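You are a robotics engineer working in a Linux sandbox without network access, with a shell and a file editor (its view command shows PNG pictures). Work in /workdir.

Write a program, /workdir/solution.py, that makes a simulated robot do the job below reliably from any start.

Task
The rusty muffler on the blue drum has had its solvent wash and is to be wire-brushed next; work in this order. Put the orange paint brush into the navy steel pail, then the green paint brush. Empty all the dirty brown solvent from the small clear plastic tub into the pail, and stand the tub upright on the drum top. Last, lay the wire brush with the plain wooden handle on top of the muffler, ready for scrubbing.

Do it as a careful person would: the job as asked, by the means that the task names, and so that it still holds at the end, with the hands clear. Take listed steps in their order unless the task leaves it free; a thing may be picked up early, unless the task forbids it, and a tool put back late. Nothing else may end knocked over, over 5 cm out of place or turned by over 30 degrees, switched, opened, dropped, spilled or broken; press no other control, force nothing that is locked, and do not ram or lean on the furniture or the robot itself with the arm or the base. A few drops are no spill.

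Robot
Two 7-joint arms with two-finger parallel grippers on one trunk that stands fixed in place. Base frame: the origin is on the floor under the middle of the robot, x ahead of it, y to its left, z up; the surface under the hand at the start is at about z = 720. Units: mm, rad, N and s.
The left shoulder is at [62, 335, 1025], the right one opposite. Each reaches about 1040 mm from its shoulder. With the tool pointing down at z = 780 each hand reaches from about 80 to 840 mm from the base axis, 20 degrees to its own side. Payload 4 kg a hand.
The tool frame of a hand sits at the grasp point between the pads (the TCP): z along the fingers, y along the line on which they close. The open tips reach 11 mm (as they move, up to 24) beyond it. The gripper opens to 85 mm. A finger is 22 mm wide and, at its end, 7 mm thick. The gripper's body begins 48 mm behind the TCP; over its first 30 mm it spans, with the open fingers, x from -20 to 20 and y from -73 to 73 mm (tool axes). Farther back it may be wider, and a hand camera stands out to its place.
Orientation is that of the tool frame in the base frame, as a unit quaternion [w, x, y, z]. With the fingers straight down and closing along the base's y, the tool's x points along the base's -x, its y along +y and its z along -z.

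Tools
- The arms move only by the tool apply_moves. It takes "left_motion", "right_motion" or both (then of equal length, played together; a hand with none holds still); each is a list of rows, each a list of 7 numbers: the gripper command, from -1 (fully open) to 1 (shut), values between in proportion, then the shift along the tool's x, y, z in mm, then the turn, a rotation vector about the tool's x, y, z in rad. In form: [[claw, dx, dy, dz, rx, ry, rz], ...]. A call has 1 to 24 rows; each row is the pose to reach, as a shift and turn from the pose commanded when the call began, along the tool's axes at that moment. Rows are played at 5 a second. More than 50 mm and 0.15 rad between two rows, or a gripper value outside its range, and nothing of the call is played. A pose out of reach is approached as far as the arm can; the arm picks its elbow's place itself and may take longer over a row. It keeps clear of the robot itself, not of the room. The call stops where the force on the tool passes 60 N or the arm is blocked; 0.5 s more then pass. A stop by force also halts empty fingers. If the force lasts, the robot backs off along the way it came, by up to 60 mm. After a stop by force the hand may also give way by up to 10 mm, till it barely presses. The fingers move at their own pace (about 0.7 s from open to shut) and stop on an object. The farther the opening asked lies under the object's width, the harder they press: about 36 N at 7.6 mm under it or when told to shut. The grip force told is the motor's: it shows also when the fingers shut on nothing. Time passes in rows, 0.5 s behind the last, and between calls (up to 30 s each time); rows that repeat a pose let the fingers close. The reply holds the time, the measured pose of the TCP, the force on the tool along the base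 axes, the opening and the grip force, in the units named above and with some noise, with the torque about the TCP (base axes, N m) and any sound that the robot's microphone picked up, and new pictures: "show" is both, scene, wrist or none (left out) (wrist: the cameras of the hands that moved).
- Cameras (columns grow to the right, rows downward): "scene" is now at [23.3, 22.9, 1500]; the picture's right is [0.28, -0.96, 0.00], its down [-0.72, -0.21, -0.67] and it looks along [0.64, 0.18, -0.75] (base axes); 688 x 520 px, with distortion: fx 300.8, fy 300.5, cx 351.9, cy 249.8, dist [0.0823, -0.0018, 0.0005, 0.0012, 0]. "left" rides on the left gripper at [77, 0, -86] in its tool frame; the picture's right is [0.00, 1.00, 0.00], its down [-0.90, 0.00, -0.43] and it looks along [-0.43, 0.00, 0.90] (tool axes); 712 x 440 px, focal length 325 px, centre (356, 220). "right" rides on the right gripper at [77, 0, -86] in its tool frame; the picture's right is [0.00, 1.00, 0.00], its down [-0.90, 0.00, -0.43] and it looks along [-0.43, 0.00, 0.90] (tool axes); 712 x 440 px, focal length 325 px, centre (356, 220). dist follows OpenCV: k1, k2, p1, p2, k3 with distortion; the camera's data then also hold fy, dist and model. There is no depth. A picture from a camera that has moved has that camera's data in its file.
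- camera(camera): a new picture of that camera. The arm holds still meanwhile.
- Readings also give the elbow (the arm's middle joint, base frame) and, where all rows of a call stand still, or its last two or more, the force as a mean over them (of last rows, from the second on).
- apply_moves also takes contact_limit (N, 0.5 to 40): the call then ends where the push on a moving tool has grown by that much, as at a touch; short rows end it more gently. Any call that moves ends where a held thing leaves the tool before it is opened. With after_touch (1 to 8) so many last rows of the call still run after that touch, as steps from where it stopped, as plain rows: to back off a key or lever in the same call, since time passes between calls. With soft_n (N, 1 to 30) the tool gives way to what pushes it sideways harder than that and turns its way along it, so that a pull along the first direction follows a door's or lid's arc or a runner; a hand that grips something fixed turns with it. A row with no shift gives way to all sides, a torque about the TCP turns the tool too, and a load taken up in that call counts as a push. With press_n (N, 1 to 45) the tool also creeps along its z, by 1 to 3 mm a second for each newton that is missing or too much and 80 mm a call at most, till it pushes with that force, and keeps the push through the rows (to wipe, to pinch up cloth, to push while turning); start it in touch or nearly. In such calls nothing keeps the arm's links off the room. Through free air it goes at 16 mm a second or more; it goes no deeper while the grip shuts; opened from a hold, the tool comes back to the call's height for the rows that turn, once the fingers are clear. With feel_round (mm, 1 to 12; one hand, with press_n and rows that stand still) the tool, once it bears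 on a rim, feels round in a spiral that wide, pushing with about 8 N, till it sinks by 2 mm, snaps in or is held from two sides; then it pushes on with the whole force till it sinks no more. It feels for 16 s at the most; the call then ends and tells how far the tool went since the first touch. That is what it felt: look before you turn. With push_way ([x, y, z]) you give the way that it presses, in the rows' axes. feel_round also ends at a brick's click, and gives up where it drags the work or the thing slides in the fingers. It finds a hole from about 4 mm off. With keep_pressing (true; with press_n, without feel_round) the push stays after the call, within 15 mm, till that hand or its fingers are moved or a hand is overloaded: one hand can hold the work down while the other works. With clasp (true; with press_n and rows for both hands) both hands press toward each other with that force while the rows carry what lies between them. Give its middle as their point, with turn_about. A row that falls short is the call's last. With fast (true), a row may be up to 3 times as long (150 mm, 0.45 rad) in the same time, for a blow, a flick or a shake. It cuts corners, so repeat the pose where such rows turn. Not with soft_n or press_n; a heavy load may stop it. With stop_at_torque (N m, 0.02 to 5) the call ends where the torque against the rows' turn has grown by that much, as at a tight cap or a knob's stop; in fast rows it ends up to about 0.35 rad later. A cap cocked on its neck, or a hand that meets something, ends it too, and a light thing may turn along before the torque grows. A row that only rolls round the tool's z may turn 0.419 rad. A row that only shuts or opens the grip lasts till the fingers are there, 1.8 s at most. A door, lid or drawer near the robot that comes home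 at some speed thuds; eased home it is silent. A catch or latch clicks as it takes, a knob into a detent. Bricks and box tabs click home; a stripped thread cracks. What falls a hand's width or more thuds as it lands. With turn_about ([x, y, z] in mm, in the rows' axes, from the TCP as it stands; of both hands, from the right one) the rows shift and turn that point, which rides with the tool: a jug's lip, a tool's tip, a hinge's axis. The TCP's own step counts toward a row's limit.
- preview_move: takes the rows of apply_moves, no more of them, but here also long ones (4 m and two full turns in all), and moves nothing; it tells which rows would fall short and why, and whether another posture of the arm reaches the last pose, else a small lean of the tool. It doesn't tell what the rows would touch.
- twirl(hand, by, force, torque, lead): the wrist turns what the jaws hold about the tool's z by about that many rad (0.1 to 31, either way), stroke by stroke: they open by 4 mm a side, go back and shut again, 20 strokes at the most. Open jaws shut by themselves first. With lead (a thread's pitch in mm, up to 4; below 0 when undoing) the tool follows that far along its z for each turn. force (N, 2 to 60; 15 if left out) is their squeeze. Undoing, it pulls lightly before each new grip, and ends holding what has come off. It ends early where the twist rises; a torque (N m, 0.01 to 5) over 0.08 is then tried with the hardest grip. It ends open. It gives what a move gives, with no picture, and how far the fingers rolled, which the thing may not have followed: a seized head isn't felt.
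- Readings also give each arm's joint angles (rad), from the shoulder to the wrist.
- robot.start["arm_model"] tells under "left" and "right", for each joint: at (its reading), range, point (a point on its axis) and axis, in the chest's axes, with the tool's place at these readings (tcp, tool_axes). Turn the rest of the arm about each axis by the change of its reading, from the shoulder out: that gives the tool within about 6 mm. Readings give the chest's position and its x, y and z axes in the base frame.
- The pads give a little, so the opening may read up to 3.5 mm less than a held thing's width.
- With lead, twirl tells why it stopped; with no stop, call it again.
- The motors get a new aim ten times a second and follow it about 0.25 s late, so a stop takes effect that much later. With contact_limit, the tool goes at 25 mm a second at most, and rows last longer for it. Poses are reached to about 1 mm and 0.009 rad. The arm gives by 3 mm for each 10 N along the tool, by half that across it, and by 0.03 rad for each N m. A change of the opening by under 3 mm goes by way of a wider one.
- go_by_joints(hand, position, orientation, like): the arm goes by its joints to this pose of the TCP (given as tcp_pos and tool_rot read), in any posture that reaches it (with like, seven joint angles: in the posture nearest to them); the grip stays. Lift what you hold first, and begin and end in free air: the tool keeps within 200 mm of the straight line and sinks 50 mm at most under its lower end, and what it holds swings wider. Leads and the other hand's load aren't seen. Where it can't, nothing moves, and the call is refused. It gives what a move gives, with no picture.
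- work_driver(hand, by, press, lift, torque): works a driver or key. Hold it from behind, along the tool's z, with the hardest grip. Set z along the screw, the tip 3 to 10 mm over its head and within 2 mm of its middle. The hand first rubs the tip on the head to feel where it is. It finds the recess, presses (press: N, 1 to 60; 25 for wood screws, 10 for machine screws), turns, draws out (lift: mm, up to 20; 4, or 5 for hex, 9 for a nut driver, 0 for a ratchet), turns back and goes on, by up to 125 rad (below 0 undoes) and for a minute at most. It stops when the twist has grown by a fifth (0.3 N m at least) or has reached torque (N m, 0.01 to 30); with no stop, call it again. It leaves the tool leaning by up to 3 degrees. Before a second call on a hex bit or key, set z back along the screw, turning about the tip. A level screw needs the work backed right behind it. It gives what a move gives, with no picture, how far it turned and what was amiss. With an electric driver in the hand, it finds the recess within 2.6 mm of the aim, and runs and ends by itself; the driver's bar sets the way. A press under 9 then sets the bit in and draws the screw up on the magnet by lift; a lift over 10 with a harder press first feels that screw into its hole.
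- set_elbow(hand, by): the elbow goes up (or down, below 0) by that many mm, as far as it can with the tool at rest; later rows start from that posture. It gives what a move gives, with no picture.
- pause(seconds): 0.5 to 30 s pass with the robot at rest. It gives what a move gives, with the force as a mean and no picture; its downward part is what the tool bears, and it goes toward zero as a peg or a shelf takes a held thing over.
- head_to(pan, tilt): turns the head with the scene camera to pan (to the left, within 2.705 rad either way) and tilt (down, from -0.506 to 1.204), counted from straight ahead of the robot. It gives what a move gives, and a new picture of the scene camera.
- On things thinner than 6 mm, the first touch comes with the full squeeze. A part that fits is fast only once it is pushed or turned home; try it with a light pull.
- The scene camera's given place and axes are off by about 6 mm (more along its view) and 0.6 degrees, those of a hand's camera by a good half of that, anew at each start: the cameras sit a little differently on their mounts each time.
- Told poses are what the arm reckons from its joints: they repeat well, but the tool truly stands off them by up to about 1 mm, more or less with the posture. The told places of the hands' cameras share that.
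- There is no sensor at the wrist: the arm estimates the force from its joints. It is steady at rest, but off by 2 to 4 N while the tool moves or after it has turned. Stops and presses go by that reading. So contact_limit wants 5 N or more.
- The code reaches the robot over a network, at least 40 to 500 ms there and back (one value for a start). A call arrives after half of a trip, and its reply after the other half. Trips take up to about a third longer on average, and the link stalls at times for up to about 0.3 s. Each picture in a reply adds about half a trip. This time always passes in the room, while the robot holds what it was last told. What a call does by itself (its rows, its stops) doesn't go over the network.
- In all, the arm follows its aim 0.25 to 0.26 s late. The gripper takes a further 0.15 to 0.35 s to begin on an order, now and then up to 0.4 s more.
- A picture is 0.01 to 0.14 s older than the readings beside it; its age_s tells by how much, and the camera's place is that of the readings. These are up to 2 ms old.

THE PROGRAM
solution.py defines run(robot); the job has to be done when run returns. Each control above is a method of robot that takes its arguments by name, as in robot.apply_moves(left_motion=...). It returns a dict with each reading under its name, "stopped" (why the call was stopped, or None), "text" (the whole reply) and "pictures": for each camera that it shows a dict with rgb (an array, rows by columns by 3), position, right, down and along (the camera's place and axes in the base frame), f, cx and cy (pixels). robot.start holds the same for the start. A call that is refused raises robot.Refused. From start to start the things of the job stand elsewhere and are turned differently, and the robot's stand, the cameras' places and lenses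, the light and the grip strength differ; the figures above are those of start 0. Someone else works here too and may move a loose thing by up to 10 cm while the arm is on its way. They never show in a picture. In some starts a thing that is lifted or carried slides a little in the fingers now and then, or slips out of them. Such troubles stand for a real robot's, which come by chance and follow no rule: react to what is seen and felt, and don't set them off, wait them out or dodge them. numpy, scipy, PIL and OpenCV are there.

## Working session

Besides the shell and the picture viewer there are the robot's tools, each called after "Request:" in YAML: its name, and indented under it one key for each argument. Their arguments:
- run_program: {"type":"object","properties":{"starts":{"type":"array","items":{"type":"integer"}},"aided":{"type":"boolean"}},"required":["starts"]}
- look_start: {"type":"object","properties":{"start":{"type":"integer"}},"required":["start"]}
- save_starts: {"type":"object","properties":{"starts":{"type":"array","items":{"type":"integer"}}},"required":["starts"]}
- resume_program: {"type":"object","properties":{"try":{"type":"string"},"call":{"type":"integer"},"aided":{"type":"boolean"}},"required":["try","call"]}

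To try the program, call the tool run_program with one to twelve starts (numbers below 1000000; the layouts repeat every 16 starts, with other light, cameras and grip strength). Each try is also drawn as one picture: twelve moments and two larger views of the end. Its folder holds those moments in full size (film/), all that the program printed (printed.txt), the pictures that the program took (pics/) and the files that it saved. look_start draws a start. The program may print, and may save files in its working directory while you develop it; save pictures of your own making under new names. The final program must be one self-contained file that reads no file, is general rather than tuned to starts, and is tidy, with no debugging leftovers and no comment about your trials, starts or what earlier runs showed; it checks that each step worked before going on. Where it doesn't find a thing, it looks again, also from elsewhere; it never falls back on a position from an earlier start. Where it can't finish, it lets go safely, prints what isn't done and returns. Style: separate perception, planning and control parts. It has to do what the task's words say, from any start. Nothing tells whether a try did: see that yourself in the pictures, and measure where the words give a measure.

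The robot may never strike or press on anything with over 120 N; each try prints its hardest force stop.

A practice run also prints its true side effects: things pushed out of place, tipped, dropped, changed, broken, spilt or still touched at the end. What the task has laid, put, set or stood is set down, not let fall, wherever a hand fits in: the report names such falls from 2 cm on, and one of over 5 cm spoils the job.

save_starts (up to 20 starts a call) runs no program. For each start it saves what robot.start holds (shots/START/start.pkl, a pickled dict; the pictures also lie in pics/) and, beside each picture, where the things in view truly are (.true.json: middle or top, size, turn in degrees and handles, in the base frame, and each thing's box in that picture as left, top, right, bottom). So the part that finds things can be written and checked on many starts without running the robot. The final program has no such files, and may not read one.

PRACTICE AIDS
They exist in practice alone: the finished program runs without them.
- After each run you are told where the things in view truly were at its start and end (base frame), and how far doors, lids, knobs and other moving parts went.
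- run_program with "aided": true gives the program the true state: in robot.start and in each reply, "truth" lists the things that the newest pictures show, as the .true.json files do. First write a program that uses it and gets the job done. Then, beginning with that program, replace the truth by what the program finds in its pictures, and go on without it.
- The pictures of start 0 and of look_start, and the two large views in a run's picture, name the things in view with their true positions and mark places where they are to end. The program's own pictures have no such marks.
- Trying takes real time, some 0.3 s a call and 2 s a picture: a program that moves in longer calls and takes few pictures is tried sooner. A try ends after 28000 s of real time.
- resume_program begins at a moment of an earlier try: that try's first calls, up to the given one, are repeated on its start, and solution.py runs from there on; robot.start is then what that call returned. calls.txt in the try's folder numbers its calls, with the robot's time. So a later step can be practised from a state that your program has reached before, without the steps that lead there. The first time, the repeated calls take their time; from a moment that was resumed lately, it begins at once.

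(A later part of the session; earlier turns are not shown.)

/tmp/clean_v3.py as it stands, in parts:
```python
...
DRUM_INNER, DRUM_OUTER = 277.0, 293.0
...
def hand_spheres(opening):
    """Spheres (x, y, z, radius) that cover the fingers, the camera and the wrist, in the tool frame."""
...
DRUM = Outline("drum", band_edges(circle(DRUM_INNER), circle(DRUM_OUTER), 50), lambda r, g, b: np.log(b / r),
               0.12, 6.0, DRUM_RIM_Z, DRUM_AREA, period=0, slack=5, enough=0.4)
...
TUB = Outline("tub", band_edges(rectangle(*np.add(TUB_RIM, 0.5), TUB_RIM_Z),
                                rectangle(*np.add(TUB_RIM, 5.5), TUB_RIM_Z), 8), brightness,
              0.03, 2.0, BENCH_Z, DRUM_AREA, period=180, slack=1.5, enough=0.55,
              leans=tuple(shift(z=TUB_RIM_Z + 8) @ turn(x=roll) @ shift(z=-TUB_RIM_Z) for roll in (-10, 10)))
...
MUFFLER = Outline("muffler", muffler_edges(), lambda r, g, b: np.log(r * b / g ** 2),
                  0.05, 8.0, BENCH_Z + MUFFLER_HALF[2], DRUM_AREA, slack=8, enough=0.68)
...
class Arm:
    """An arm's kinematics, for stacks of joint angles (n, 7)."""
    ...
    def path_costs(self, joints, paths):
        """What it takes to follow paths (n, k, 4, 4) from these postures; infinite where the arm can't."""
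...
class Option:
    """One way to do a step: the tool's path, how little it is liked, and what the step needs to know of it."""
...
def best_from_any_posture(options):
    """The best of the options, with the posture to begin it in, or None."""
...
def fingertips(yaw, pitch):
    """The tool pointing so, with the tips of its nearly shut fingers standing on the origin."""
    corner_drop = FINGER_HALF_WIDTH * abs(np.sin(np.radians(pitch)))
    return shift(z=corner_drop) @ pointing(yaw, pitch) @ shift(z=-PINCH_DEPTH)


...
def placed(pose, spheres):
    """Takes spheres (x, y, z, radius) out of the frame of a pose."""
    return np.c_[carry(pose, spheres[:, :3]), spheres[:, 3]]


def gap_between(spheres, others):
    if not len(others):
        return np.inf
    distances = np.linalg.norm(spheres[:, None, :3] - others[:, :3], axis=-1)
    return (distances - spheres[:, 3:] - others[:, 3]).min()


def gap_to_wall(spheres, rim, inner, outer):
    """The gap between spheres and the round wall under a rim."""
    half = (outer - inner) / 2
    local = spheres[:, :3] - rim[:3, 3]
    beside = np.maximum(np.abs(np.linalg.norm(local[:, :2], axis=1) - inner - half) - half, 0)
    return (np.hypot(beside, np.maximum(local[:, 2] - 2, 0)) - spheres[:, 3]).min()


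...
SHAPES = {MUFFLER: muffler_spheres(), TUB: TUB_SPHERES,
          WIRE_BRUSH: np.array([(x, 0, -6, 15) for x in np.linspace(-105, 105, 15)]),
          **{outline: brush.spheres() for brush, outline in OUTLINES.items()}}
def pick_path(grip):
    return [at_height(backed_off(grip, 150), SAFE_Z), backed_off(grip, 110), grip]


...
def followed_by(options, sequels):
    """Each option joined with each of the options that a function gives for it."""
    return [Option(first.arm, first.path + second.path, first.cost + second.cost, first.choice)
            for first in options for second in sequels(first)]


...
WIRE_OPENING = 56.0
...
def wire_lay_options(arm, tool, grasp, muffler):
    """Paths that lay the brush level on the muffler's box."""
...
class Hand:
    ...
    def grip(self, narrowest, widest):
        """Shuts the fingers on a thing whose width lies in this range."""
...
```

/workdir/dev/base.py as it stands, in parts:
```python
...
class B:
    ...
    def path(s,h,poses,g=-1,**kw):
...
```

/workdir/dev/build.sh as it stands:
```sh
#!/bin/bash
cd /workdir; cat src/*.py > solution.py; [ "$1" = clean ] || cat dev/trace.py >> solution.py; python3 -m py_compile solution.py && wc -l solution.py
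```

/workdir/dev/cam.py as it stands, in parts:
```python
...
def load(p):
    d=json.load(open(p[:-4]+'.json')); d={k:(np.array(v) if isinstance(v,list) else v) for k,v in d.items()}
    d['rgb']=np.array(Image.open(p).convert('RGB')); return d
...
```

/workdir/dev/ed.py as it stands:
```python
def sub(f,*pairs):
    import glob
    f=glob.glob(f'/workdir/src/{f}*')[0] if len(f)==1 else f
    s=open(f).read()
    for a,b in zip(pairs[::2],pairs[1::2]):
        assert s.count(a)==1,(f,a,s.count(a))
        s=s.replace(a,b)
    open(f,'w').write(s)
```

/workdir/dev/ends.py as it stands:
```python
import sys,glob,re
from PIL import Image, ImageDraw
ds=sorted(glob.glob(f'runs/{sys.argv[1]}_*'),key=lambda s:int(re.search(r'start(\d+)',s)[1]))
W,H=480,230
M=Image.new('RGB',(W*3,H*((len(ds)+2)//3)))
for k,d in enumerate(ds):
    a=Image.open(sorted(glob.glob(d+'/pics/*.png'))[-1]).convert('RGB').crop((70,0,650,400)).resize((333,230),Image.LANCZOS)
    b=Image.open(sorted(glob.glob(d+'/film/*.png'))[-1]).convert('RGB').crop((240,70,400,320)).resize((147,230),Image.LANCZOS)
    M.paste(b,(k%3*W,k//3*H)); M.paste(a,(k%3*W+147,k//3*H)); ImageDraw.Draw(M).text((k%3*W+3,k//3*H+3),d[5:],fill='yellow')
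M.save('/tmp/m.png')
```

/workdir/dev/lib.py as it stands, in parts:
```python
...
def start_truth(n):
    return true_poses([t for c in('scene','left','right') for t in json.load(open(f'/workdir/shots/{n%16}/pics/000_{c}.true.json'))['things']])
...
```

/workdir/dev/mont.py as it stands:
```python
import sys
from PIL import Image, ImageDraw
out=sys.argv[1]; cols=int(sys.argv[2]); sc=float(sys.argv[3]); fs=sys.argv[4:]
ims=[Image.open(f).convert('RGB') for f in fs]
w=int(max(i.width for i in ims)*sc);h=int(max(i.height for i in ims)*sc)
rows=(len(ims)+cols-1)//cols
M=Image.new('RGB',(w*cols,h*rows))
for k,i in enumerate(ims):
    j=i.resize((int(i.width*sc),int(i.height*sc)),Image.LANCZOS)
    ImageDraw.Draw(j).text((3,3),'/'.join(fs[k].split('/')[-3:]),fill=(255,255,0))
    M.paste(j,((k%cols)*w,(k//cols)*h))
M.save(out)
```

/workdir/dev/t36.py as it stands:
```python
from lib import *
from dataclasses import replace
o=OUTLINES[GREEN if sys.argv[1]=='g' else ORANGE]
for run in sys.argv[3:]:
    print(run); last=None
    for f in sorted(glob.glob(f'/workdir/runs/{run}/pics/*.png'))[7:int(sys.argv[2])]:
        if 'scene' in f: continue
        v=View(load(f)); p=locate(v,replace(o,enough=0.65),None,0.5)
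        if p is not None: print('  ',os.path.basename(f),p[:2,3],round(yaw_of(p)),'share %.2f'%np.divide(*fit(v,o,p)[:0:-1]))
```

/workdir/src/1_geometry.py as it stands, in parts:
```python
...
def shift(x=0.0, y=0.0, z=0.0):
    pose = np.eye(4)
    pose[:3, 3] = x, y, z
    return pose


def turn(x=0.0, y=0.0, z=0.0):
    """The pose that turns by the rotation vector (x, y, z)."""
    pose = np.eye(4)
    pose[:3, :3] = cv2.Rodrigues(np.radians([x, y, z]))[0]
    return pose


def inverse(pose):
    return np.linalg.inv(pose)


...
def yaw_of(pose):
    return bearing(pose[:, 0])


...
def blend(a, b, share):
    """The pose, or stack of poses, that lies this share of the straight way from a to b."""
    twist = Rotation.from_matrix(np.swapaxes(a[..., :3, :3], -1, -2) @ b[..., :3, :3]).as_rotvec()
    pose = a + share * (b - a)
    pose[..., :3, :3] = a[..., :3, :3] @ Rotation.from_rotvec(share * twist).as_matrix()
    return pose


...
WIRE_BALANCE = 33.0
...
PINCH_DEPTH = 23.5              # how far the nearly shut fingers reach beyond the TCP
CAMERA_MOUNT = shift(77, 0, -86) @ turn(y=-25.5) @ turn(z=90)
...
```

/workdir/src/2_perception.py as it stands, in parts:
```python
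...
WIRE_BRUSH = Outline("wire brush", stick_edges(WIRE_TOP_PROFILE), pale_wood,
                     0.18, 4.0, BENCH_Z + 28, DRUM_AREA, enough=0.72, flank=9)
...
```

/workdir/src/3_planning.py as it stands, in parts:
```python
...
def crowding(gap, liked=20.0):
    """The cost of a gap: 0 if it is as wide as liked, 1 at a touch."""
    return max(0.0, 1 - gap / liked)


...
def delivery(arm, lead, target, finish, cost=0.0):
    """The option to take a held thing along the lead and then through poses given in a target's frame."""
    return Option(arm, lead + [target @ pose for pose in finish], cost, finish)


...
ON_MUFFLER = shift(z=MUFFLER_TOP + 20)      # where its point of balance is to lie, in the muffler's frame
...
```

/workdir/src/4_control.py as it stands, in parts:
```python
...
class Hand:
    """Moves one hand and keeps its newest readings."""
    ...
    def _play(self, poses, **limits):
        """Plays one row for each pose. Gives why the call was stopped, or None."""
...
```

View /tmp/m.png

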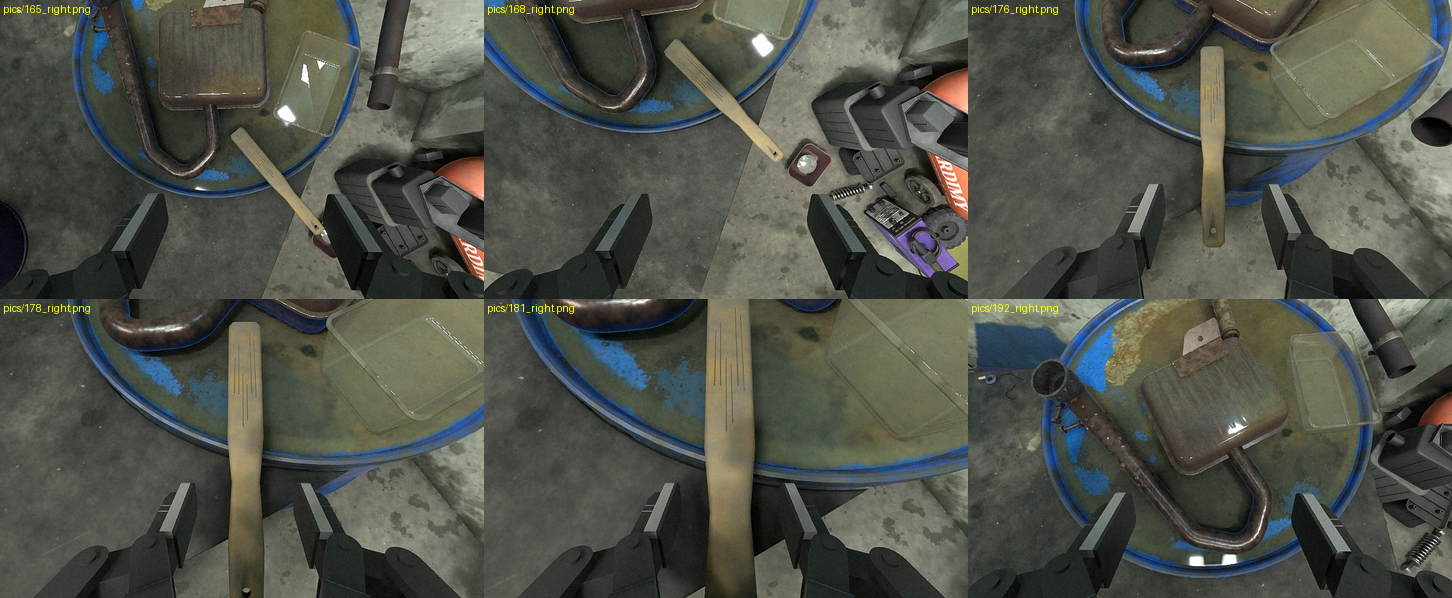

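```bash
cd /workdir && cat > solution.py <<'E'
def run(robot):
    s=robot.start
    print(s['stopped'], s['right_tcp_pos'], s['right_opening'], s['time'])
    for cam in ('right','scene','right'):
        r=robot.camera(camera=cam)
        print(r['time'],[(t['centre'],t['yaw']) for t in r.get('truth',[]) if 'wire' in t['name']])
    raise SystemError('look only')
E
cd dev; cat > t37.py <<'E'
from lib import *
for run in sorted(glob.glob('/workdir/runs/04[45]_*')):
    n=int(run.split('start')[1]); T=start_truth(n); w=T.get(WIRE_BRUSH)
    if w is None: continue
    out=[]
    for f in sorted(glob.glob(run+'/pics/*t.json'))[-14:]:
        d=json.load(open(f)); c=np.eye(4); c[:3]=np.array([d[k] for k in('right','down','along','position')]).T
        t=c@inverse(CAMERA_MOUNT)@shift(z=PINCH_DEPTH); l=inverse(w)@t
        if abs(l[1,3])<15 and abs(l[2,3])<25 and abs(l[0,3])<130: out.append((round(l[0,3]),round(np.degrees(np.arccos(-t[2,2])))))
    print(n,round(w[0,3]),out,end='; ')
E
python3 t37.py
```

```text
4000 757 [(39, 52)]; 4001 707 [(43, 45)]; 4002 707 [(42, 46)]; 4003 707 [(43, 45)]; 4004 707 [(39, 45)]; 4005 757 [(-21, 45)]; 4006 757 [(-17, 45)]; 4007 707 [(37, 45)]; 4008 707 [(37, 45)]; 4009 757 [(-20, 45)]; 4010 757 [(-24, 45)]; 4011 707 [(40, 45)]; 4012 707 [(41, 45), (44, 45)]; 4013 707 [(42, 45)]; 4014 707 [(41, 45)]; 4015 707 [(41, 45)]; 5008 757 [(-25, 44)]; 5009 707 [(40, 45)]; 5010 707 [(43, 45)]; 5011 707 [(43, 45)]; 5012 707 [(40, 45)]; 5013 757 [(-22, 45)]; 5014 757 [(-18, 45)]; 5015 707 [(44, 45)]; 
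```

Request:
resume_program:
  try: "045_start5008"
  call: 154
  aided: true

```text
start 5008: the program crashed; ended at 390 s after 1 calls; force stops 0; side effects: wire brush on the floor; picture: runs/046_start5008/film.png
truly, at the start (base frame, mm): orange paint brush middle [550.0, -14.0, 726.0], turned -90.0 degrees; navy steel pail middle [411.0, 376.0, 795.0], turned -142.0 degrees; green paint brush middle [414.0, -25.0, 726.0], turned -126.0 degrees; clear plastic tub middle [926.0, -115.0, 749.0], turned -89.0 degrees; wooden wire brush middle [757.0, -110.0, 738.0], turned 62.0 degrees; rusty muffler middle [919.0, 136.0, 767.0], turned -66.0 degrees
truly, at the end (base frame, mm): orange paint brush middle [407.0, 377.0, 753.0], turned 73.0 degrees; navy steel pail middle [411.0, 376.0, 795.0], turned -142.0 degrees; green paint brush middle [406.0, 378.0, 804.0], turned -15.0 degrees; clear plastic tub middle [947.0, -107.0, 749.0], turned -88.0 degrees; wooden wire brush middle [1073.0, -316.0, 106.0], turned -38.0 degrees; rusty muffler middle [919.0, 136.0, 767.0], turned -66.0 degrees
stopped in row 11 (right hand): the held thing left the tool; the commanded pose is now the measured one [783.6, -75.6, 865.4] 0.0 390.0
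Traceback (most recent call last):
  File "solution.py", line 6, in run
    print(r['time'],[(t['centre'],t['yaw']) for t in r.get('truth',[]) if 'wire' in t['name']])
          ~^^^^^^^^
KeyError: 'time'
```

```bash
cd /workdir && cat > dev/slip_hook.py <<'E'


def run(robot):
    robot.start.setdefault("arm_model", None)
    hand = Hand.__new__(Hand)
    hand.robot, hand.side, hand.readings, hand.asked_opening, hand.held_width, hand.trail = robot, "right", robot.start, ASK, None, []
    a = hand.pose; b = shift(z=108.7) @ a; c = shift(130, 202, 0) @ shift(*b[:3, 3]) @ turn(z=-20) @ shift(*-b[:3, 3]) @ b
    t = np.arange(1, 19) / 18; s = t * t * (3 - 2 * t) * 348.7
    poses = [blend(a, b, x / 108.7) if x < 108.7 else blend(b, c, (x - 108.7) / 240) for x in s]
    def say():
        r = hand.readings
        print(r["time"], r["right_tcp_pos"], r["right_opening"], [(t["centre"], t["yaw"]) for t in r.get("truth", []) if "wire" in t["name"]][:1])
    say()
    hand._play(poses[:K], show="both"); say()
    for k in range(K, K + 3):
        hand._play(poses[k:k + 1], show="both"); say()
E
dev/build.sh clean >/dev/null; (echo "K=6; ASK=0.0"; cat dev/slip_hook.py) >> solution.py
```

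```text
(no output)
```

Request:
resume_program:
  try: "045_start5008"
  call: 153
  aided: true

```text
start 5008: the program ran to its end; ended at 393 s after 4 calls; force stops 0; side effects: wooden wire brush was let fall 4 cm into its place; picture: runs/047_start5008/film.png
truly, at the start (base frame, mm): orange paint brush middle [550.0, -14.0, 726.0], turned -90.0 degrees; navy steel pail middle [411.0, 376.0, 795.0], turned -142.0 degrees; green paint brush middle [414.0, -25.0, 726.0], turned -126.0 degrees; clear plastic tub middle [926.0, -115.0, 749.0], turned -89.0 degrees; wooden wire brush middle [757.0, -110.0, 738.0], turned 62.0 degrees; rusty muffler middle [919.0, 136.0, 767.0], turned -66.0 degrees
truly, at the end (base frame, mm): orange paint brush middle [407.0, 377.0, 753.0], turned 73.0 degrees; navy steel pail middle [411.0, 376.0, 795.0], turned -142.0 degrees; green paint brush middle [406.0, 378.0, 804.0], turned -15.0 degrees; clear plastic tub middle [947.0, -107.0, 749.0], turned -88.0 degrees; wooden wire brush middle [758.0, -133.0, 753.0], turned 46.0 degrees; rusty muffler middle [919.0, 136.0, 767.0], turned -66.0 degrees
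387.3 [742.1, -139.4, 755.8] 24.8 [([757.0, -110.0, 738.0], 62.0)]
389.2 [741.8, -139.4, 846.9] 0.0 [([758.0, -133.0, 753.0], 46.0)]
390.1 [742.0, -138.8, 847.6] 0.0 [([758.0, -133.0, 753.0], 46.0)]
391.2 [761.5, -109.1, 863.6] 0.0 [([758.0, -133.0, 753.0], 46.0)]
392.9 [778.7, -84.9, 864.8] 0.0 [([758.0, -133.0, 753.0], 46.0)]
```

```bash
cd /workdir && cp /tmp/clean_v3.py solution.py && cd dev && cat > t38.py <<'E'
from lib import *
for n in (5,1):
    st=pickle.load(open(f'/workdir/shots/{n}/start.pkl','rb')); arm=Arm(st,'right'); T=start_truth(n)
    T[TUB]=shift(15,12)@T[TUB]
    around=np.vstack([placed(T[o],SHAPES[o]) for o in (MUFFLER,TUB)]); brush=T[WIRE_BRUSH]
    for along in (42,25,10,-5,-20):
        row=[]
        for pitch in (45,52,58):
            grasp=shift(along,0,-18)@fingertips(0,pitch); hand=placed(brush@grasp,hand_spheres(WIRE_OPENING))
            g=gap_between(hand,around),gap_to_wall(hand,T[DRUM],DRUM_INNER,DRUM_OUTER)
            o=followed_by([Option(arm,pick_path(brush@grasp),0,grasp)],lambda grip: wire_lay_options(arm,grip.path[-1],grasp,T[MUFFLER]))
            b=best_from_any_posture(o)
            c=b and arm.path_costs([b.joints],np.array([b.path]))[0]
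            row.append(f"p{pitch} gaps {g[0]:.0f},{g[1]:.0f} cost {c and round(c,2)}")
        print(n,along,' | '.join(row))
E
python3 t38.py
```

```text
5 42 p45 gaps 42,6 cost None | p52 gaps 43,5 cost 0.58 | p58 gaps 45,4 cost 0.53
5 25 p45 gaps 50,2 cost 0.83 | p52 gaps 53,1 cost 0.28 | p58 gaps 55,0 cost 0.37
5 10 p45 gaps 60,2 cost 0.27 | p52 gaps 62,1 cost 0.13 | p58 gaps 62,0 cost 0.2
5 -5 p45 gaps 68,2 cost 0.13 | p52 gaps 69,1 cost 0.09 | p58 gaps 69,1 cost 0.11
5 -20 p45 gaps 75,10 cost 0.09 | p52 gaps 76,10 cost 0.09 | p58 gaps 76,11 cost 0.13
1 42 p45 gaps 42,6 cost 0.11 | p52 gaps 43,5 cost 0.1 | p58 gaps 45,4 cost 0.21
1 25 p45 gaps 50,2 cost 0.1 | p52 gaps 53,1 cost 0.1 | p58 gaps 55,0 cost 0.19
1 10 p45 gaps 60,2 cost 0.09 | p52 gaps 62,1 cost 0.09 | p58 gaps 62,0 cost 0.09
1 -5 p45 gaps 68,2 cost 0.09 | p52 gaps 69,1 cost 0.1 | p58 gaps 69,1 cost 0.08
1 -20 p45 gaps 75,10 cost 0.09 | p52 gaps 76,10 cost 0.12 | p58 gaps 76,11 cost 0.08
```

```bash
cd /workdir && python3 - <<'E'
import sys; sys.path.insert(0,'dev')
from ed import sub
sub('3','''WIRE_OPENING = 56.0
''','''WIRE_OPENING = 56.0
WIRE_CLEARANCE = 45.0                       # it is carried this high over the muffler
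''',
'''[2, 3] + 55 - brush[2, 3])''','''[2, 3] + WIRE_CLEARANCE - brush[2, 3])''',
'''        rest = ON_MUFFLER @ turn(z=yaw_of(brush) + swing - yaw_of(muffler)) @ shift(x=-WIRE_BALANCE)
        options.append(delivery(arm, [shift(z=lift) @ tool], muffler, [shift(z=55) @ rest @ grasp, rest @ grasp]))
''','''        rest = ON_MUFFLER @ turn(z=yaw_of(brush) + swing - yaw_of(muffler)) @ shift(x=-WIRE_BALANCE) @ grasp
        options.append(delivery(arm, [shift(z=lift) @ tool], muffler, [shift(z=WIRE_CLEARANCE) @ rest, rest]))
''',
'''    """Grips on the wood, the nearer to the point of balance the better."""''',
'''    """Grips on the wood, best near the point of balance: held by its handle, the brush may droop in the fingers."""''',
'''            options.append(Option(arm, pick_path(brush @ grasp),
                                  2 * crowding(gap, 8) + abs(pitch - 45) / 25 + abs(along - 42) / 60, grasp))
''','''            cost = 2 * crowding(gap, 8) + abs(pitch - 45) / 25 + abs(along - WIRE_BALANCE) / 60 + 2 * (along < 0)
            options.append(Option(arm, pick_path(brush @ grasp), cost, grasp))
''')
E
awk 'length>120' src/*.py; dev/build.sh clean; cd dev; python3 t36.py o 20 045_start5012; sed -n '20,42p' ../runs/045_start5012/calls.txt | tr '\n' ';'
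```

```text
1561 solution.py
045_start5012
   018_right.png [477.2  98.5] -93 share 1.00
   023_right.png [476.7  96.3] -94 share 0.99
   030_left.png [475.7  97.7] -93 share 1.00
   032_left.png [474.7  96.7] -93 share 1.00
   039_left.png [519.7 127.6] -87 share 1.00
   042_left.png [522.7 125.7] -87 share 0.99
   047_left.png [515.3 126.4] -87 share 1.00
   050_left.png [514.9 125.4] -87 share 1.00
   053_left.png [514.6 125. ] -87 share 0.91
20 59.8 s go_by_joints;21 61.6 s apply_moves;22 63.4 s apply_moves;23 63.5 s camera;24 65.0 s apply_moves;25 65.1 s camera;26 69.7 s apply_moves;27 72.3 s apply_moves;28 74.9 s go_by_joints;29 76.7 s apply_moves;30 76.8 s camera;31 82.2 s go_by_joints;32 82.3 s camera;33 90.0 s go_by_joints;34 91.8 s apply_moves;35 93.6 s apply_moves;36 93.7 s camera;37 95.2 s apply_moves;38 95.3 s camera;39 100.6 s apply_moves;40 100.7 s camera;41 102.2 s apply_moves;42 103.2 s apply_moves;
```

Request:
run_program:
  starts: [6000,6005,6006,6009,6010,6016,6021,6022,6025,6026,6002,6003]

```text
start 6000: the program ran to its end; ended at 555 s after 234 calls; force stops 0; side effects: none; picture: runs/048_start6000/film.png
truly, at the start (base frame, mm): orange paint brush middle [550.0, -14.0, 726.0], turned -90.0 degrees; navy steel pail middle [411.0, 376.0, 795.0], turned -142.0 degrees; green paint brush middle [414.0, -25.0, 726.0], turned -126.0 degrees; clear plastic tub middle [926.0, -114.0, 749.0], turned -89.0 degrees; wooden wire brush middle [757.0, -110.0, 738.0], turned 62.0 degrees; rusty muffler middle [919.0, 136.0, 767.0], turned -66.0 degrees
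truly, at the end (base frame, mm): orange paint brush middle [413.0, 378.0, 753.0], turned -61.0 degrees; navy steel pail middle [411.0, 376.0, 795.0], turned -142.0 degrees; green paint brush middle [408.0, 371.0, 804.0], turned 30.0 degrees; clear plastic tub middle [935.0, -92.0, 749.0], turned -88.0 degrees; wooden wire brush middle [897.0, 75.0, 804.0], turned 34.0 degrees; rusty muffler middle [919.0, 136.0, 767.0], turned -65.0 degrees; dirty old bolt middle [908.0, 338.0, 727.0], turned -70.0 degrees; dirty old bolt middle [938.0, 367.0, 727.0], turned -8.0 degrees
Trying again: it slipped out of the fingers.
Trying again: it slipped out of the fingers.
Trying again: it slipped out of the fingers.
Trying again: it slipped out of the fingers.
Done.

start 6005: the program ran to its end; ended at 361 s after 146 calls; force stops 0; side effects: none; picture: runs/048_start6005/film.png
truly, at the start (base frame, mm): orange paint brush middle [517.0, -15.0, 726.0], turned -107.0 degrees; navy steel pail middle [466.0, 328.0, 795.0], turned -33.0 degrees; green paint brush middle [416.0, -83.0, 726.0], turned -99.0 degrees; clear plastic tub middle [926.0, -115.0, 749.0], turned -89.0 degrees; wooden wire brush middle [757.0, -110.0, 738.0], turned 62.0 degrees; rusty muffler middle [919.0, 136.0, 767.0], turned -66.0 degrees
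truly, at the end (base frame, mm): orange paint brush middle [464.0, 327.0, 752.0], turned -76.0 degrees; navy steel pail middle [465.0, 326.0, 795.0], turned -33.0 degrees; green paint brush middle [469.0, 330.0, 804.0], turned -149.0 degrees; clear plastic tub middle [946.0, -104.0, 749.0], turned -89.0 degrees; wooden wire brush middle [884.0, 99.0, 804.0], turned 33.0 degrees; rusty muffler middle [919.0, 136.0, 767.0], turned -66.0 degrees
Done.

start 6006: the program ran to its end; ended at 371 s after 138 calls; force stops 0; side effects: none; picture: runs/048_start6006/film.png
truly, at the start (base frame, mm): orange paint brush middle [550.0, 67.0, 726.0], turned 78.0 degrees; navy steel pail middle [435.0, 330.0, 795.0], turned -118.0 degrees; green paint brush middle [453.0, -78.0, 726.0], turned -86.0 degrees; clear plastic tub middle [926.0, -115.0, 749.0], turned -89.0 degrees; wooden wire brush middle [757.0, -110.0, 738.0], turned 62.0 degrees; rusty muffler middle [919.0, 136.0, 767.0], turned -66.0 degrees
truly, at the end (base frame, mm): orange paint brush middle [431.0, 331.0, 753.0], turned 73.0 degrees; navy steel pail middle [435.0, 330.0, 795.0], turned -118.0 degrees; green paint brush middle [430.0, 330.0, 804.0], turned -14.0 degrees; clear plastic tub middle [947.0, -104.0, 749.0], turned -88.0 degrees; wooden wire brush middle [897.0, 75.0, 803.0], turned 32.0 degrees; rusty muffler middle [919.0, 136.0, 767.0], turned -66.0 degrees; dirty old bolt middle [908.0, 338.0, 727.0], turned -70.0 degrees; dirty old bolt middle [938.0, 367.0, 727.0], turned -8.0 degrees
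Done.

start 6009: the program ran to its end; ended at 345 s after 140 calls; force stops 0; side effects: none; picture: runs/048_start6009/film.png
truly, at the start (base frame, mm): orange paint brush middle [523.0, -56.0, 726.0], turned 74.0 degrees; navy steel pail middle [418.0, 276.0, 795.0], turned -105.0 degrees; green paint brush middle [395.0, -72.0, 726.0], turned -101.0 degrees; clear plastic tub middle [926.0, -115.0, 749.0], turned -89.0 degrees; wooden wire brush middle [757.0, -110.0, 738.0], turned 62.0 degrees; rusty muffler middle [919.0, 136.0, 767.0], turned -66.0 degrees
truly, at the end (base frame, mm): orange paint brush middle [419.0, 276.0, 751.0], turned -105.0 degrees; navy steel pail middle [419.0, 275.0, 795.0], turned -105.0 degrees; green paint brush middle [415.0, 278.0, 804.0], turned -31.0 degrees; clear plastic tub middle [946.0, -105.0, 749.0], turned -89.0 degrees; wooden wire brush middle [895.0, 76.0, 804.0], turned 32.0 degrees; rusty muffler middle [919.0, 136.0, 767.0], turned -66.0 degrees; dirty old bolt middle [908.0, 338.0, 727.0], turned -70.0 degrees; dirty old bolt middle [938.0, 367.0, 727.0], turned -8.0 degrees
Done.

start 6010: the program ran to its end; ended at 340 s after 149 calls; force stops 0; side effects: none; picture: runs/048_start6010/film.png
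truly, at the start (base frame, mm): orange paint brush middle [550.0, -14.0, 726.0], turned -90.0 degrees; navy steel pail middle [448.0, 253.0, 795.0], turned 94.0 degrees; green paint brush middle [415.0, -74.0, 726.0], turned -124.0 degrees; clear plastic tub middle [926.0, -115.0, 749.0], turned -89.0 degrees; wooden wire brush middle [757.0, -110.0, 738.0], turned 62.0 degrees; rusty muffler middle [919.0, 136.0, 767.0], turned -66.0 degrees
truly, at the end (base frame, mm): orange paint brush middle [446.0, 254.0, 752.0], turned -89.0 degrees; navy steel pail middle [448.0, 253.0, 795.0], turned 94.0 degrees; green paint brush middle [453.0, 254.0, 804.0], turned -165.0 degrees; clear plastic tub middle [950.0, -106.0, 749.0], turned -88.0 degrees; wooden wire brush middle [897.0, 76.0, 803.0], turned 32.0 degrees; rusty muffler middle [919.0, 136.0, 767.0], turned -66.0 degrees; dirty old bolt middle [908.0, 338.0, 727.0], turned -70.0 degrees; dirty old bolt middle [938.0, 367.0, 727.0], turned -8.0 degrees
Trying again: the green paint brush isn't where it was.
Done.

start 6016: the program ran to its end; ended at 352 s after 141 calls; force stops 0; side effects: none; picture: runs/048_start6016/film.png
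truly, at the start (base frame, mm): orange paint brush middle [550.0, -14.0, 726.0], turned -90.0 degrees; navy steel pail middle [411.0, 376.0, 795.0], turned -142.0 degrees; green paint brush middle [414.0, -25.0, 726.0], turned -126.0 degrees; clear plastic tub middle [926.0, -115.0, 749.0], turned -89.0 degrees; wooden wire brush middle [757.0, -110.0, 738.0], turned 62.0 degrees; rusty muffler middle [919.0, 136.0, 767.0], turned -66.0 degrees
truly, at the end (base frame, mm): orange paint brush middle [413.0, 378.0, 753.0], turned -60.0 degrees; navy steel pail middle [412.0, 377.0, 795.0], turned -142.0 degrees; green paint brush middle [409.0, 373.0, 804.0], turned 29.0 degrees; clear plastic tub middle [949.0, -106.0, 749.0], turned -89.0 degrees; wooden wire brush middle [896.0, 75.0, 804.0], turned 33.0 degrees; rusty muffler middle [919.0, 136.0, 767.0], turned -66.0 degrees; dirty old bolt middle [908.0, 338.0, 727.0], turned -70.0 degrees; dirty old bolt middle [938.0, 367.0, 727.0], turned -8.0 degrees
Done.

start 6021: the program ran to its end; ended at 390 s after 161 calls; force stops 0; side effects: none; picture: runs/048_start6021/film.png
truly, at the start (base frame, mm): orange paint brush middle [517.0, -15.0, 726.0], turned -107.0 degrees; navy steel pail middle [466.0, 328.0, 795.0], turned -33.0 degrees; green paint brush middle [416.0, -83.0, 726.0], turned -99.0 degrees; clear plastic tub middle [926.0, -115.0, 749.0], turned -89.0 degrees; wooden wire brush middle [757.0, -110.0, 738.0], turned 62.0 degrees; rusty muffler middle [919.0, 136.0, 767.0], turned -66.0 degrees
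truly, at the end (base frame, mm): orange paint brush middle [464.0, 327.0, 753.0], turned -89.0 degrees; navy steel pail middle [468.0, 327.0, 795.0], turned -33.0 degrees; green paint brush middle [462.0, 328.0, 804.0], turned -15.0 degrees; clear plastic tub middle [946.0, -106.0, 749.0], turned -88.0 degrees; wooden wire brush middle [888.0, 77.0, 804.0], turned 21.0 degrees; rusty muffler middle [919.0, 136.0, 767.0], turned -66.0 degrees
Trying again: the orange paint brush isn't where it was.
Done.

start 6022: the program ran to its end; ended at 342 s after 139 calls; force stops 0; side effects: spilled 4 ml or g; something was spilt; picture: runs/048_start6022/film.png
truly, at the start (base frame, mm): orange paint brush middle [550.0, 67.0, 726.0], turned 78.0 degrees; navy steel pail middle [435.0, 330.0, 795.0], turned -118.0 degrees; green paint brush middle [453.0, -78.0, 726.0], turned -86.0 degrees; clear plastic tub middle [926.0, -115.0, 749.0], turned -89.0 degrees; wooden wire brush middle [757.0, -110.0, 738.0], turned 62.0 degrees; rusty muffler middle [919.0, 136.0, 767.0], turned -66.0 degrees
truly, at the end (base frame, mm): orange paint brush middle [432.0, 331.0, 753.0], turned 73.0 degrees; navy steel pail middle [435.0, 331.0, 795.0], turned -118.0 degrees; green paint brush middle [430.0, 330.0, 804.0], turned -14.0 degrees; clear plastic tub middle [946.0, -107.0, 749.0], turned -88.0 degrees; wooden wire brush middle [896.0, 80.0, 803.0], turned 23.0 degrees; rusty muffler middle [919.0, 136.0, 767.0], turned -66.0 degrees; dirty old bolt middle [908.0, 338.0, 727.0], turned -70.0 degrees; dirty old bolt middle [938.0, 367.0, 727.0], turned -8.0 degrees
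Done.

start 6025: the program ran to its end; ended at 388 s after 162 calls; force stops 0; side effects: none; picture: runs/048_start6025/film.png
truly, at the start (base frame, mm): orange paint brush middle [523.0, -56.0, 726.0], turned 74.0 degrees; navy steel pail middle [418.0, 276.0, 795.0], turned -105.0 degrees; green paint brush middle [395.0, -72.0, 726.0], turned -101.0 degrees; clear plastic tub middle [926.0, -115.0, 749.0], turned -89.0 degrees; wooden wire brush middle [757.0, -110.0, 738.0], turned 62.0 degrees; rusty muffler middle [919.0, 136.0, 767.0], turned -66.0 degrees
truly, at the end (base frame, mm): orange paint brush middle [419.0, 277.0, 752.0], turned -107.0 degrees; navy steel pail middle [418.0, 276.0, 795.0], turned -105.0 degrees; green paint brush middle [413.0, 278.0, 804.0], turned -45.0 degrees; clear plastic tub middle [934.0, -92.0, 749.0], turned -88.0 degrees; wooden wire brush middle [895.0, 76.0, 804.0], turned 32.0 degrees; rusty muffler middle [919.0, 136.0, 767.0], turned -66.0 degrees; dirty old bolt middle [908.0, 338.0, 727.0], turned -70.0 degrees; dirty old bolt middle [938.0, 367.0, 727.0], turned -8.0 degrees
Trying again: the green paint brush isn't where it was.
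Done.

start 6026: the program ran to its end; ended at 445 s after 185 calls; force stops 0; side effects: none; picture: runs/048_start6026/film.png
truly, at the start (base frame, mm): orange paint brush middle [550.0, -14.0, 726.0], turned -90.0 degrees; navy steel pail middle [448.0, 253.0, 795.0], turned 94.0 degrees; green paint brush middle [415.0, -74.0, 726.0], turned -124.0 degrees; clear plastic tub middle [926.0, -115.0, 749.0], turned -89.0 degrees; wooden wire brush middle [757.0, -110.0, 738.0], turned 62.0 degrees; rusty muffler middle [919.0, 136.0, 767.0], turned -66.0 degrees
truly, at the end (base frame, mm): orange paint brush middle [446.0, 254.0, 753.0], turned -89.0 degrees; navy steel pail middle [448.0, 253.0, 795.0], turned 94.0 degrees; green paint brush middle [443.0, 255.0, 804.0], turned -15.0 degrees; clear plastic tub middle [938.0, -89.0, 749.0], turned -88.0 degrees; wooden wire brush middle [893.0, 78.0, 804.0], turned 32.0 degrees; rusty muffler middle [919.0, 136.0, 767.0], turned -66.0 degrees; dirty old bolt middle [908.0, 338.0, 727.0], turned -70.0 degrees; dirty old bolt middle [938.0, 367.0, 727.0], turned -8.0 degrees
Trying again: it slipped out of the fingers.
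Trying again: the orange paint brush isn't where it was.
Done.

start 6002: the program ran to its end; ended at 381 s after 157 calls; force stops 0; side effects: none; picture: runs/048_start6002/film.png
truly, at the start (base frame, mm): orange paint brush middle [507.0, -112.0, 726.0], turned 107.0 degrees; navy steel pail middle [372.0, 306.0, 795.0], turned 171.0 degrees; green paint brush middle [340.0, -88.0, 726.0], turned -81.0 degrees; clear plastic tub middle [876.0, -165.0, 749.0], turned -89.0 degrees; wooden wire brush middle [707.0, -160.0, 738.0], turned 62.0 degrees; rusty muffler middle [869.0, 86.0, 767.0], turned -66.0 degrees
truly, at the end (base frame, mm): orange paint brush middle [367.0, 306.0, 753.0], turned -88.0 degrees; navy steel pail middle [372.0, 306.0, 795.0], turned 171.0 degrees; green paint brush middle [378.0, 306.0, 804.0], turned -165.0 degrees; clear plastic tub middle [898.0, -156.0, 749.0], turned -89.0 degrees; wooden wire brush middle [849.0, 21.0, 804.0], turned 42.0 degrees; rusty muffler middle [869.0, 86.0, 767.0], turned -66.0 degrees; dirty old bolt middle [858.0, 288.0, 727.0], turned -70.0 degrees
Trying again: the orange paint brush isn't where it was.
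Done.

start 6003: the program ran to its end; ended at 368 s after 139 calls; force stops 0; side effects: none; picture: runs/048_start6003/film.png
truly, at the start (base frame, mm): orange paint brush middle [500.0, 36.0, 726.0], turned -90.0 degrees; navy steel pail middle [412.0, 428.0, 795.0], turned 163.0 degrees; green paint brush middle [348.0, -10.0, 726.0], turned -137.0 degrees; clear plastic tub middle [876.0, -65.0, 749.0], turned -89.0 degrees; wooden wire brush middle [707.0, -60.0, 738.0], turned 62.0 degrees; rusty muffler middle [869.0, 186.0, 767.0], turned -66.0 degrees
truly, at the end (base frame, mm): orange paint brush middle [412.0, 430.0, 751.0], turned -61.0 degrees; navy steel pail middle [412.0, 428.0, 795.0], turned 163.0 degrees; green paint brush middle [407.0, 427.0, 804.0], turned 16.0 degrees; clear plastic tub middle [885.0, -46.0, 749.0], turned -88.0 degrees; wooden wire brush middle [847.0, 125.0, 803.0], turned 32.0 degrees; rusty muffler middle [869.0, 186.0, 767.0], turned -66.0 degrees; dirty old bolt middle [858.0, 388.0, 727.0], turned -70.0 degrees
Done.
```

```bash
cd /workdir && cp solution.py /tmp/clean_v4.py && python3 dev/ends.py 048 && cd dev && sed -i "s/04\[45\]_\*/'+sys.argv[1]+'_*/" t37.py && python3 t37.py 048
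```

```text
6000 757 [(40, 53)]; 6002 707 [(39, 45)]; 6003 707 [(38, 45)]; 6005 757 [(43, 52)]; 6006 757 [(42, 52)]; 6009 757 [(41, 53)]; 6010 757 [(39, 52)]; 6016 757 [(39, 52)]; 6021 757 [(43, 52)]; 6022 757 [(41, 52)]; 6025 757 [(44, 52)]; 6026 757 [(44, 52)]; 
```

View /tmp/m.png

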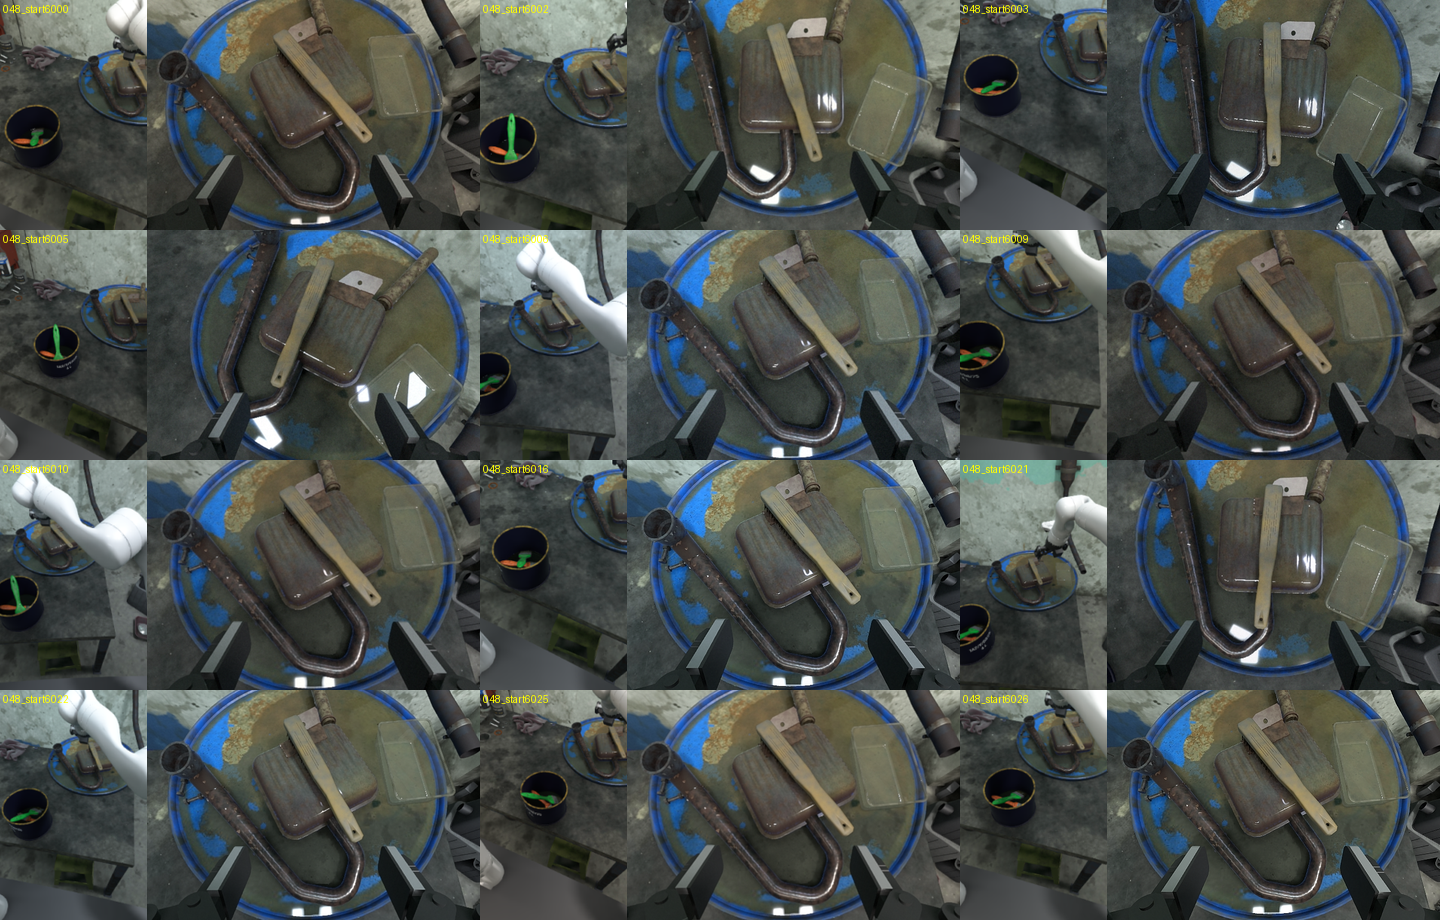

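```bash
cd /workdir/runs/048_start6022 && ls film | tr '\n' ' '; echo; sed -n '78,112p' calls.txt | sed 's/apply_moves//' | tr '\n' ';'; echo; ls pics/*.png | tail -18 | xargs -n1 basename | tr '\n' ' '; cd /workdir; ls dev | tr '\n' ' '; cat dev/resume_hook.py; for r in 020 025 030 033 036 038; do echo $r; head -c 420 runs/${r}_*/printed.txt; done
```

```text
00_0s.png 01_22s.png 02_46s.png 03_67s.png 04_84s.png 05_107s.png 06_148s.png 07_177s.png 08_213s.png 09_250s.png 10_301s.png 11_342s.png 
78 203.6 s ;79 203.9 s camera;80 205.8 s ;81 206.0 s camera;82 209.6 s ;83 212.9 s ;84 213.2 s camera;85 215.2 s ;86 216.2 s ;87 218.6 s ;88 221.2 s ;89 224.7 s ;90 227.9 s ;91 228.1 s camera;92 232.3 s ;93 236.6 s ;94 240.9 s ;95 245.2 s ;96 248.1 s ;97 250.4 s ;98 255.1 s ;99 259.2 s ;100 263.4 s ;101 266.2 s ;102 270.0 s ;103 273.0 s ;104 274.4 s ;105 276.1 s ;106 278.2 s ;107 280.2 s ;108 282.6 s go_by_joints;109 284.3 s ;110 284.6 s camera;111 287.7 s go_by_joints;112 288.8 s ;
072_left.png 080_left.png 083_left.png 086_left.png 094_left.png 098_right.png 103_right.png 105_right.png 109_right.png 117_right.png 140_right.png 143_right.png 145_right.png 151_right.png 153_right.png 156_right.png 161_right.png 171_right.png a.png an.py an2.py b.png ba.py base.py build.sh cam.py corr.json crop.py ed.py ends.py fake_moves.py kin.py kin2.py lg.sh lib.py list.py m0.png m1.png m2.png m3.png mont.py old_sift.py only_tub.py only_wire.py pe.sh peek.py pour_exp.py prespill.py resume_hook.py slip_hook.py t1.py t10.py t11.py t12.py t13.py t14.py t15.py t16.py t2.py t20.py t21.py t22.py t23.py t24.py t25.py t26.py t27.py t28.py t3.py t30.py t31.py t32.py t33.py t34.py t35.py t36.py t37.py t38.py t4.py t5.py t6.py t7.py t8.py t9.py trace.py 
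_run3=run
def run(robot):
    robot.start['pictures']['scene']=robot.head_to(pan=0.28,tilt=0.84)['pictures']['scene']
    _run3(robot)
020
[478.1, 271.8, 1029.0] [-0.037, 0.339, 0.912, 0.227] 3.0
[([457.0, 241.0, 995.0], 50.0, 43, [908.0, 1082.0])]
025
cost 0.0 [[432.0, 97.0, 953.0], [433.0, 102.0, 943.0], [432.0, 105.0, 933.0], [432.0, 107.0, 921.0]]
030
cost 0.0 [[361.0, 221.0, 953.0], [361.0, 225.0, 943.0], [359.0, 228.0, 933.0], [358.0, 230.0, 921.0]]
033
cost 0.0 [[313.0, 266.0, 953.0], [312.0, 270.0, 943.0], [311.0, 273.0, 933.0], [309.0, 275.0, 921.0]]
036
038
```

View /workdir/runs/048_start6022/film.png

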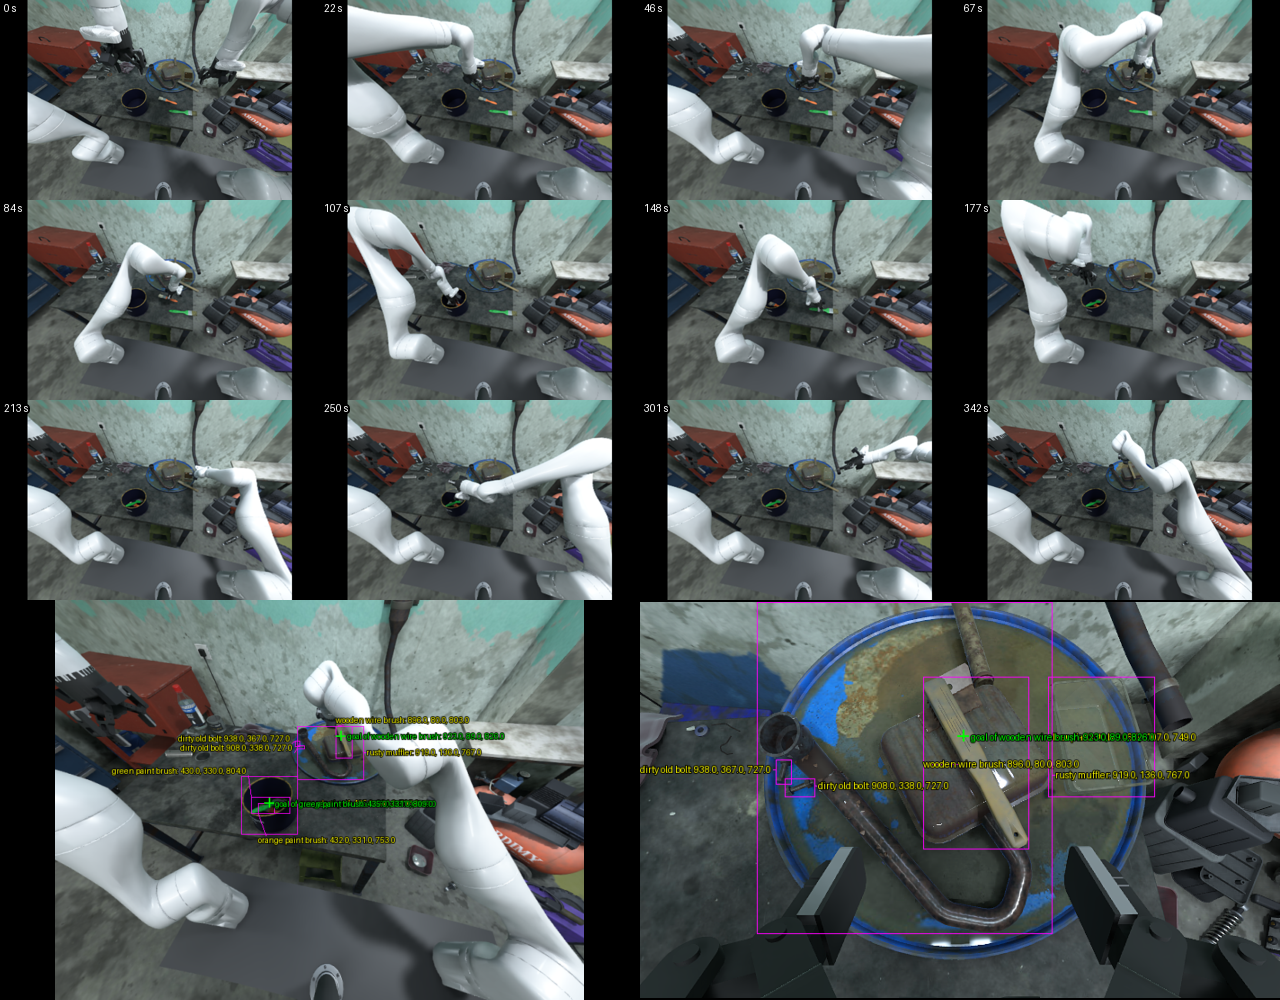

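```bash
cd /workdir && cat dev/pour_exp.py dev/prespill.py dev/pe.sh dev/peek.py; cd runs; ls 048_start6006/pics/*.png | tail -11 | xargs -n1 basename | tr '\n' ' '; f=$(ls 048_start6006/pics/*.png | tail -9 | head -1); python3 ../dev/mont.py /tmp/m.png 2 1 048_start6022/pics/117_right.png $f 048_start6022/film/09_250s.png 048_start6022/pics/140_right.png
```

```text
def run(robot):
    job=Job(robot); h=job.hand=job.hands['right']
    h.asked_opening=0.0; h.held_width=h.opening
    t=[t for t in robot.camera(camera='right')['truth'] if 'tub' in t['name']][0]
    c=np.array(t['centre'])
    hold=min((hd for _,hd in tub_holds()),key=lambda hd:np.linalg.norm((h.pose@inverse(hd.grasp)@shift(z=29))[:3,3]-c)+300*(1-(h.pose@inverse(hd.grasp))[2,2]))
    pail=shift(361,271,PAIL_RIM_Z)
    job.in_pail[GREEN]=placed(turn(z=-45)@GREEN.rest(),GREEN.spheres())
    way=h.best(pour_options(h.arm,hold,pail@shift(*AIM),job.top()))
    path=way.path
    print('cost',way.cost,[(p@inverse(hold.grasp)@hold.corner)[:3,3].round().tolist() for p in path[3:7]])
    if SPILL:
        h.move(*path[:3],pace=STEADY); h.move(blend(path[2],path[3],SPILL),pace=POURING); h.wait(1); h.move(*path[2::-1],pace=STEADY); h.wait(1); return
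    h.move(*path[:FLOW_BEGINS + 1], pace=STEADY)
    h.move(*path[FLOW_BEGINS:FLOW_ENDS + 1], pace=PACE)
    h.move(*path[FLOW_ENDS:], pace=STEADY)
    h.wait(1.6)

# ---- practice: a known spill first, so that small losses show in the report; ends after the pour
_pour=Job.pour
class _End(Exception): pass
def _pour2(s,hold):
    h=s.hand
    path=h.best(pour_options(h.arm,hold,shift(480,20,PAIL_RIM_Z),s.inside())).path
    h.move(*path[:3],pace=STEADY); h.move(blend(path[2],path[3],0.55),pace=POURING); h.wait(1); h.move(*path[2::-1],pace=STEADY); h.wait(1)
    print('mark',_S['n'])
    _pour(s,hold); raise _End
Job.pour=_pour2
_run2=run
def run(robot):
    with suppress(_End): _run2(robot)
#!/bin/bash
cd /workdir; dev/build.sh clean >/dev/null; cat dev/pour_exp.py >> solution.py; echo "AIM=($1,$2); SPILL=${3:-0}; PACE=${4:-POURING}" >> solution.py
def run(robot):
    s=robot.start
    print(s['right_tcp_pos'],s['right_tool_rot'],s['right_opening'])
    for c in ('right','scene'):
        r=robot.camera(camera=c)
        if c=='right': print([(t['centre'],t['yaw'],t['tilt'],t['foot_top_z']) for t in r['truth'] if 'tub' in t['name']])
103_right.png 107_right.png 115_right.png 138_right.png 141_right.png 143_right.png 149_right.png 151_right.png 155_right.png 159_right.png 169_right.png 
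```

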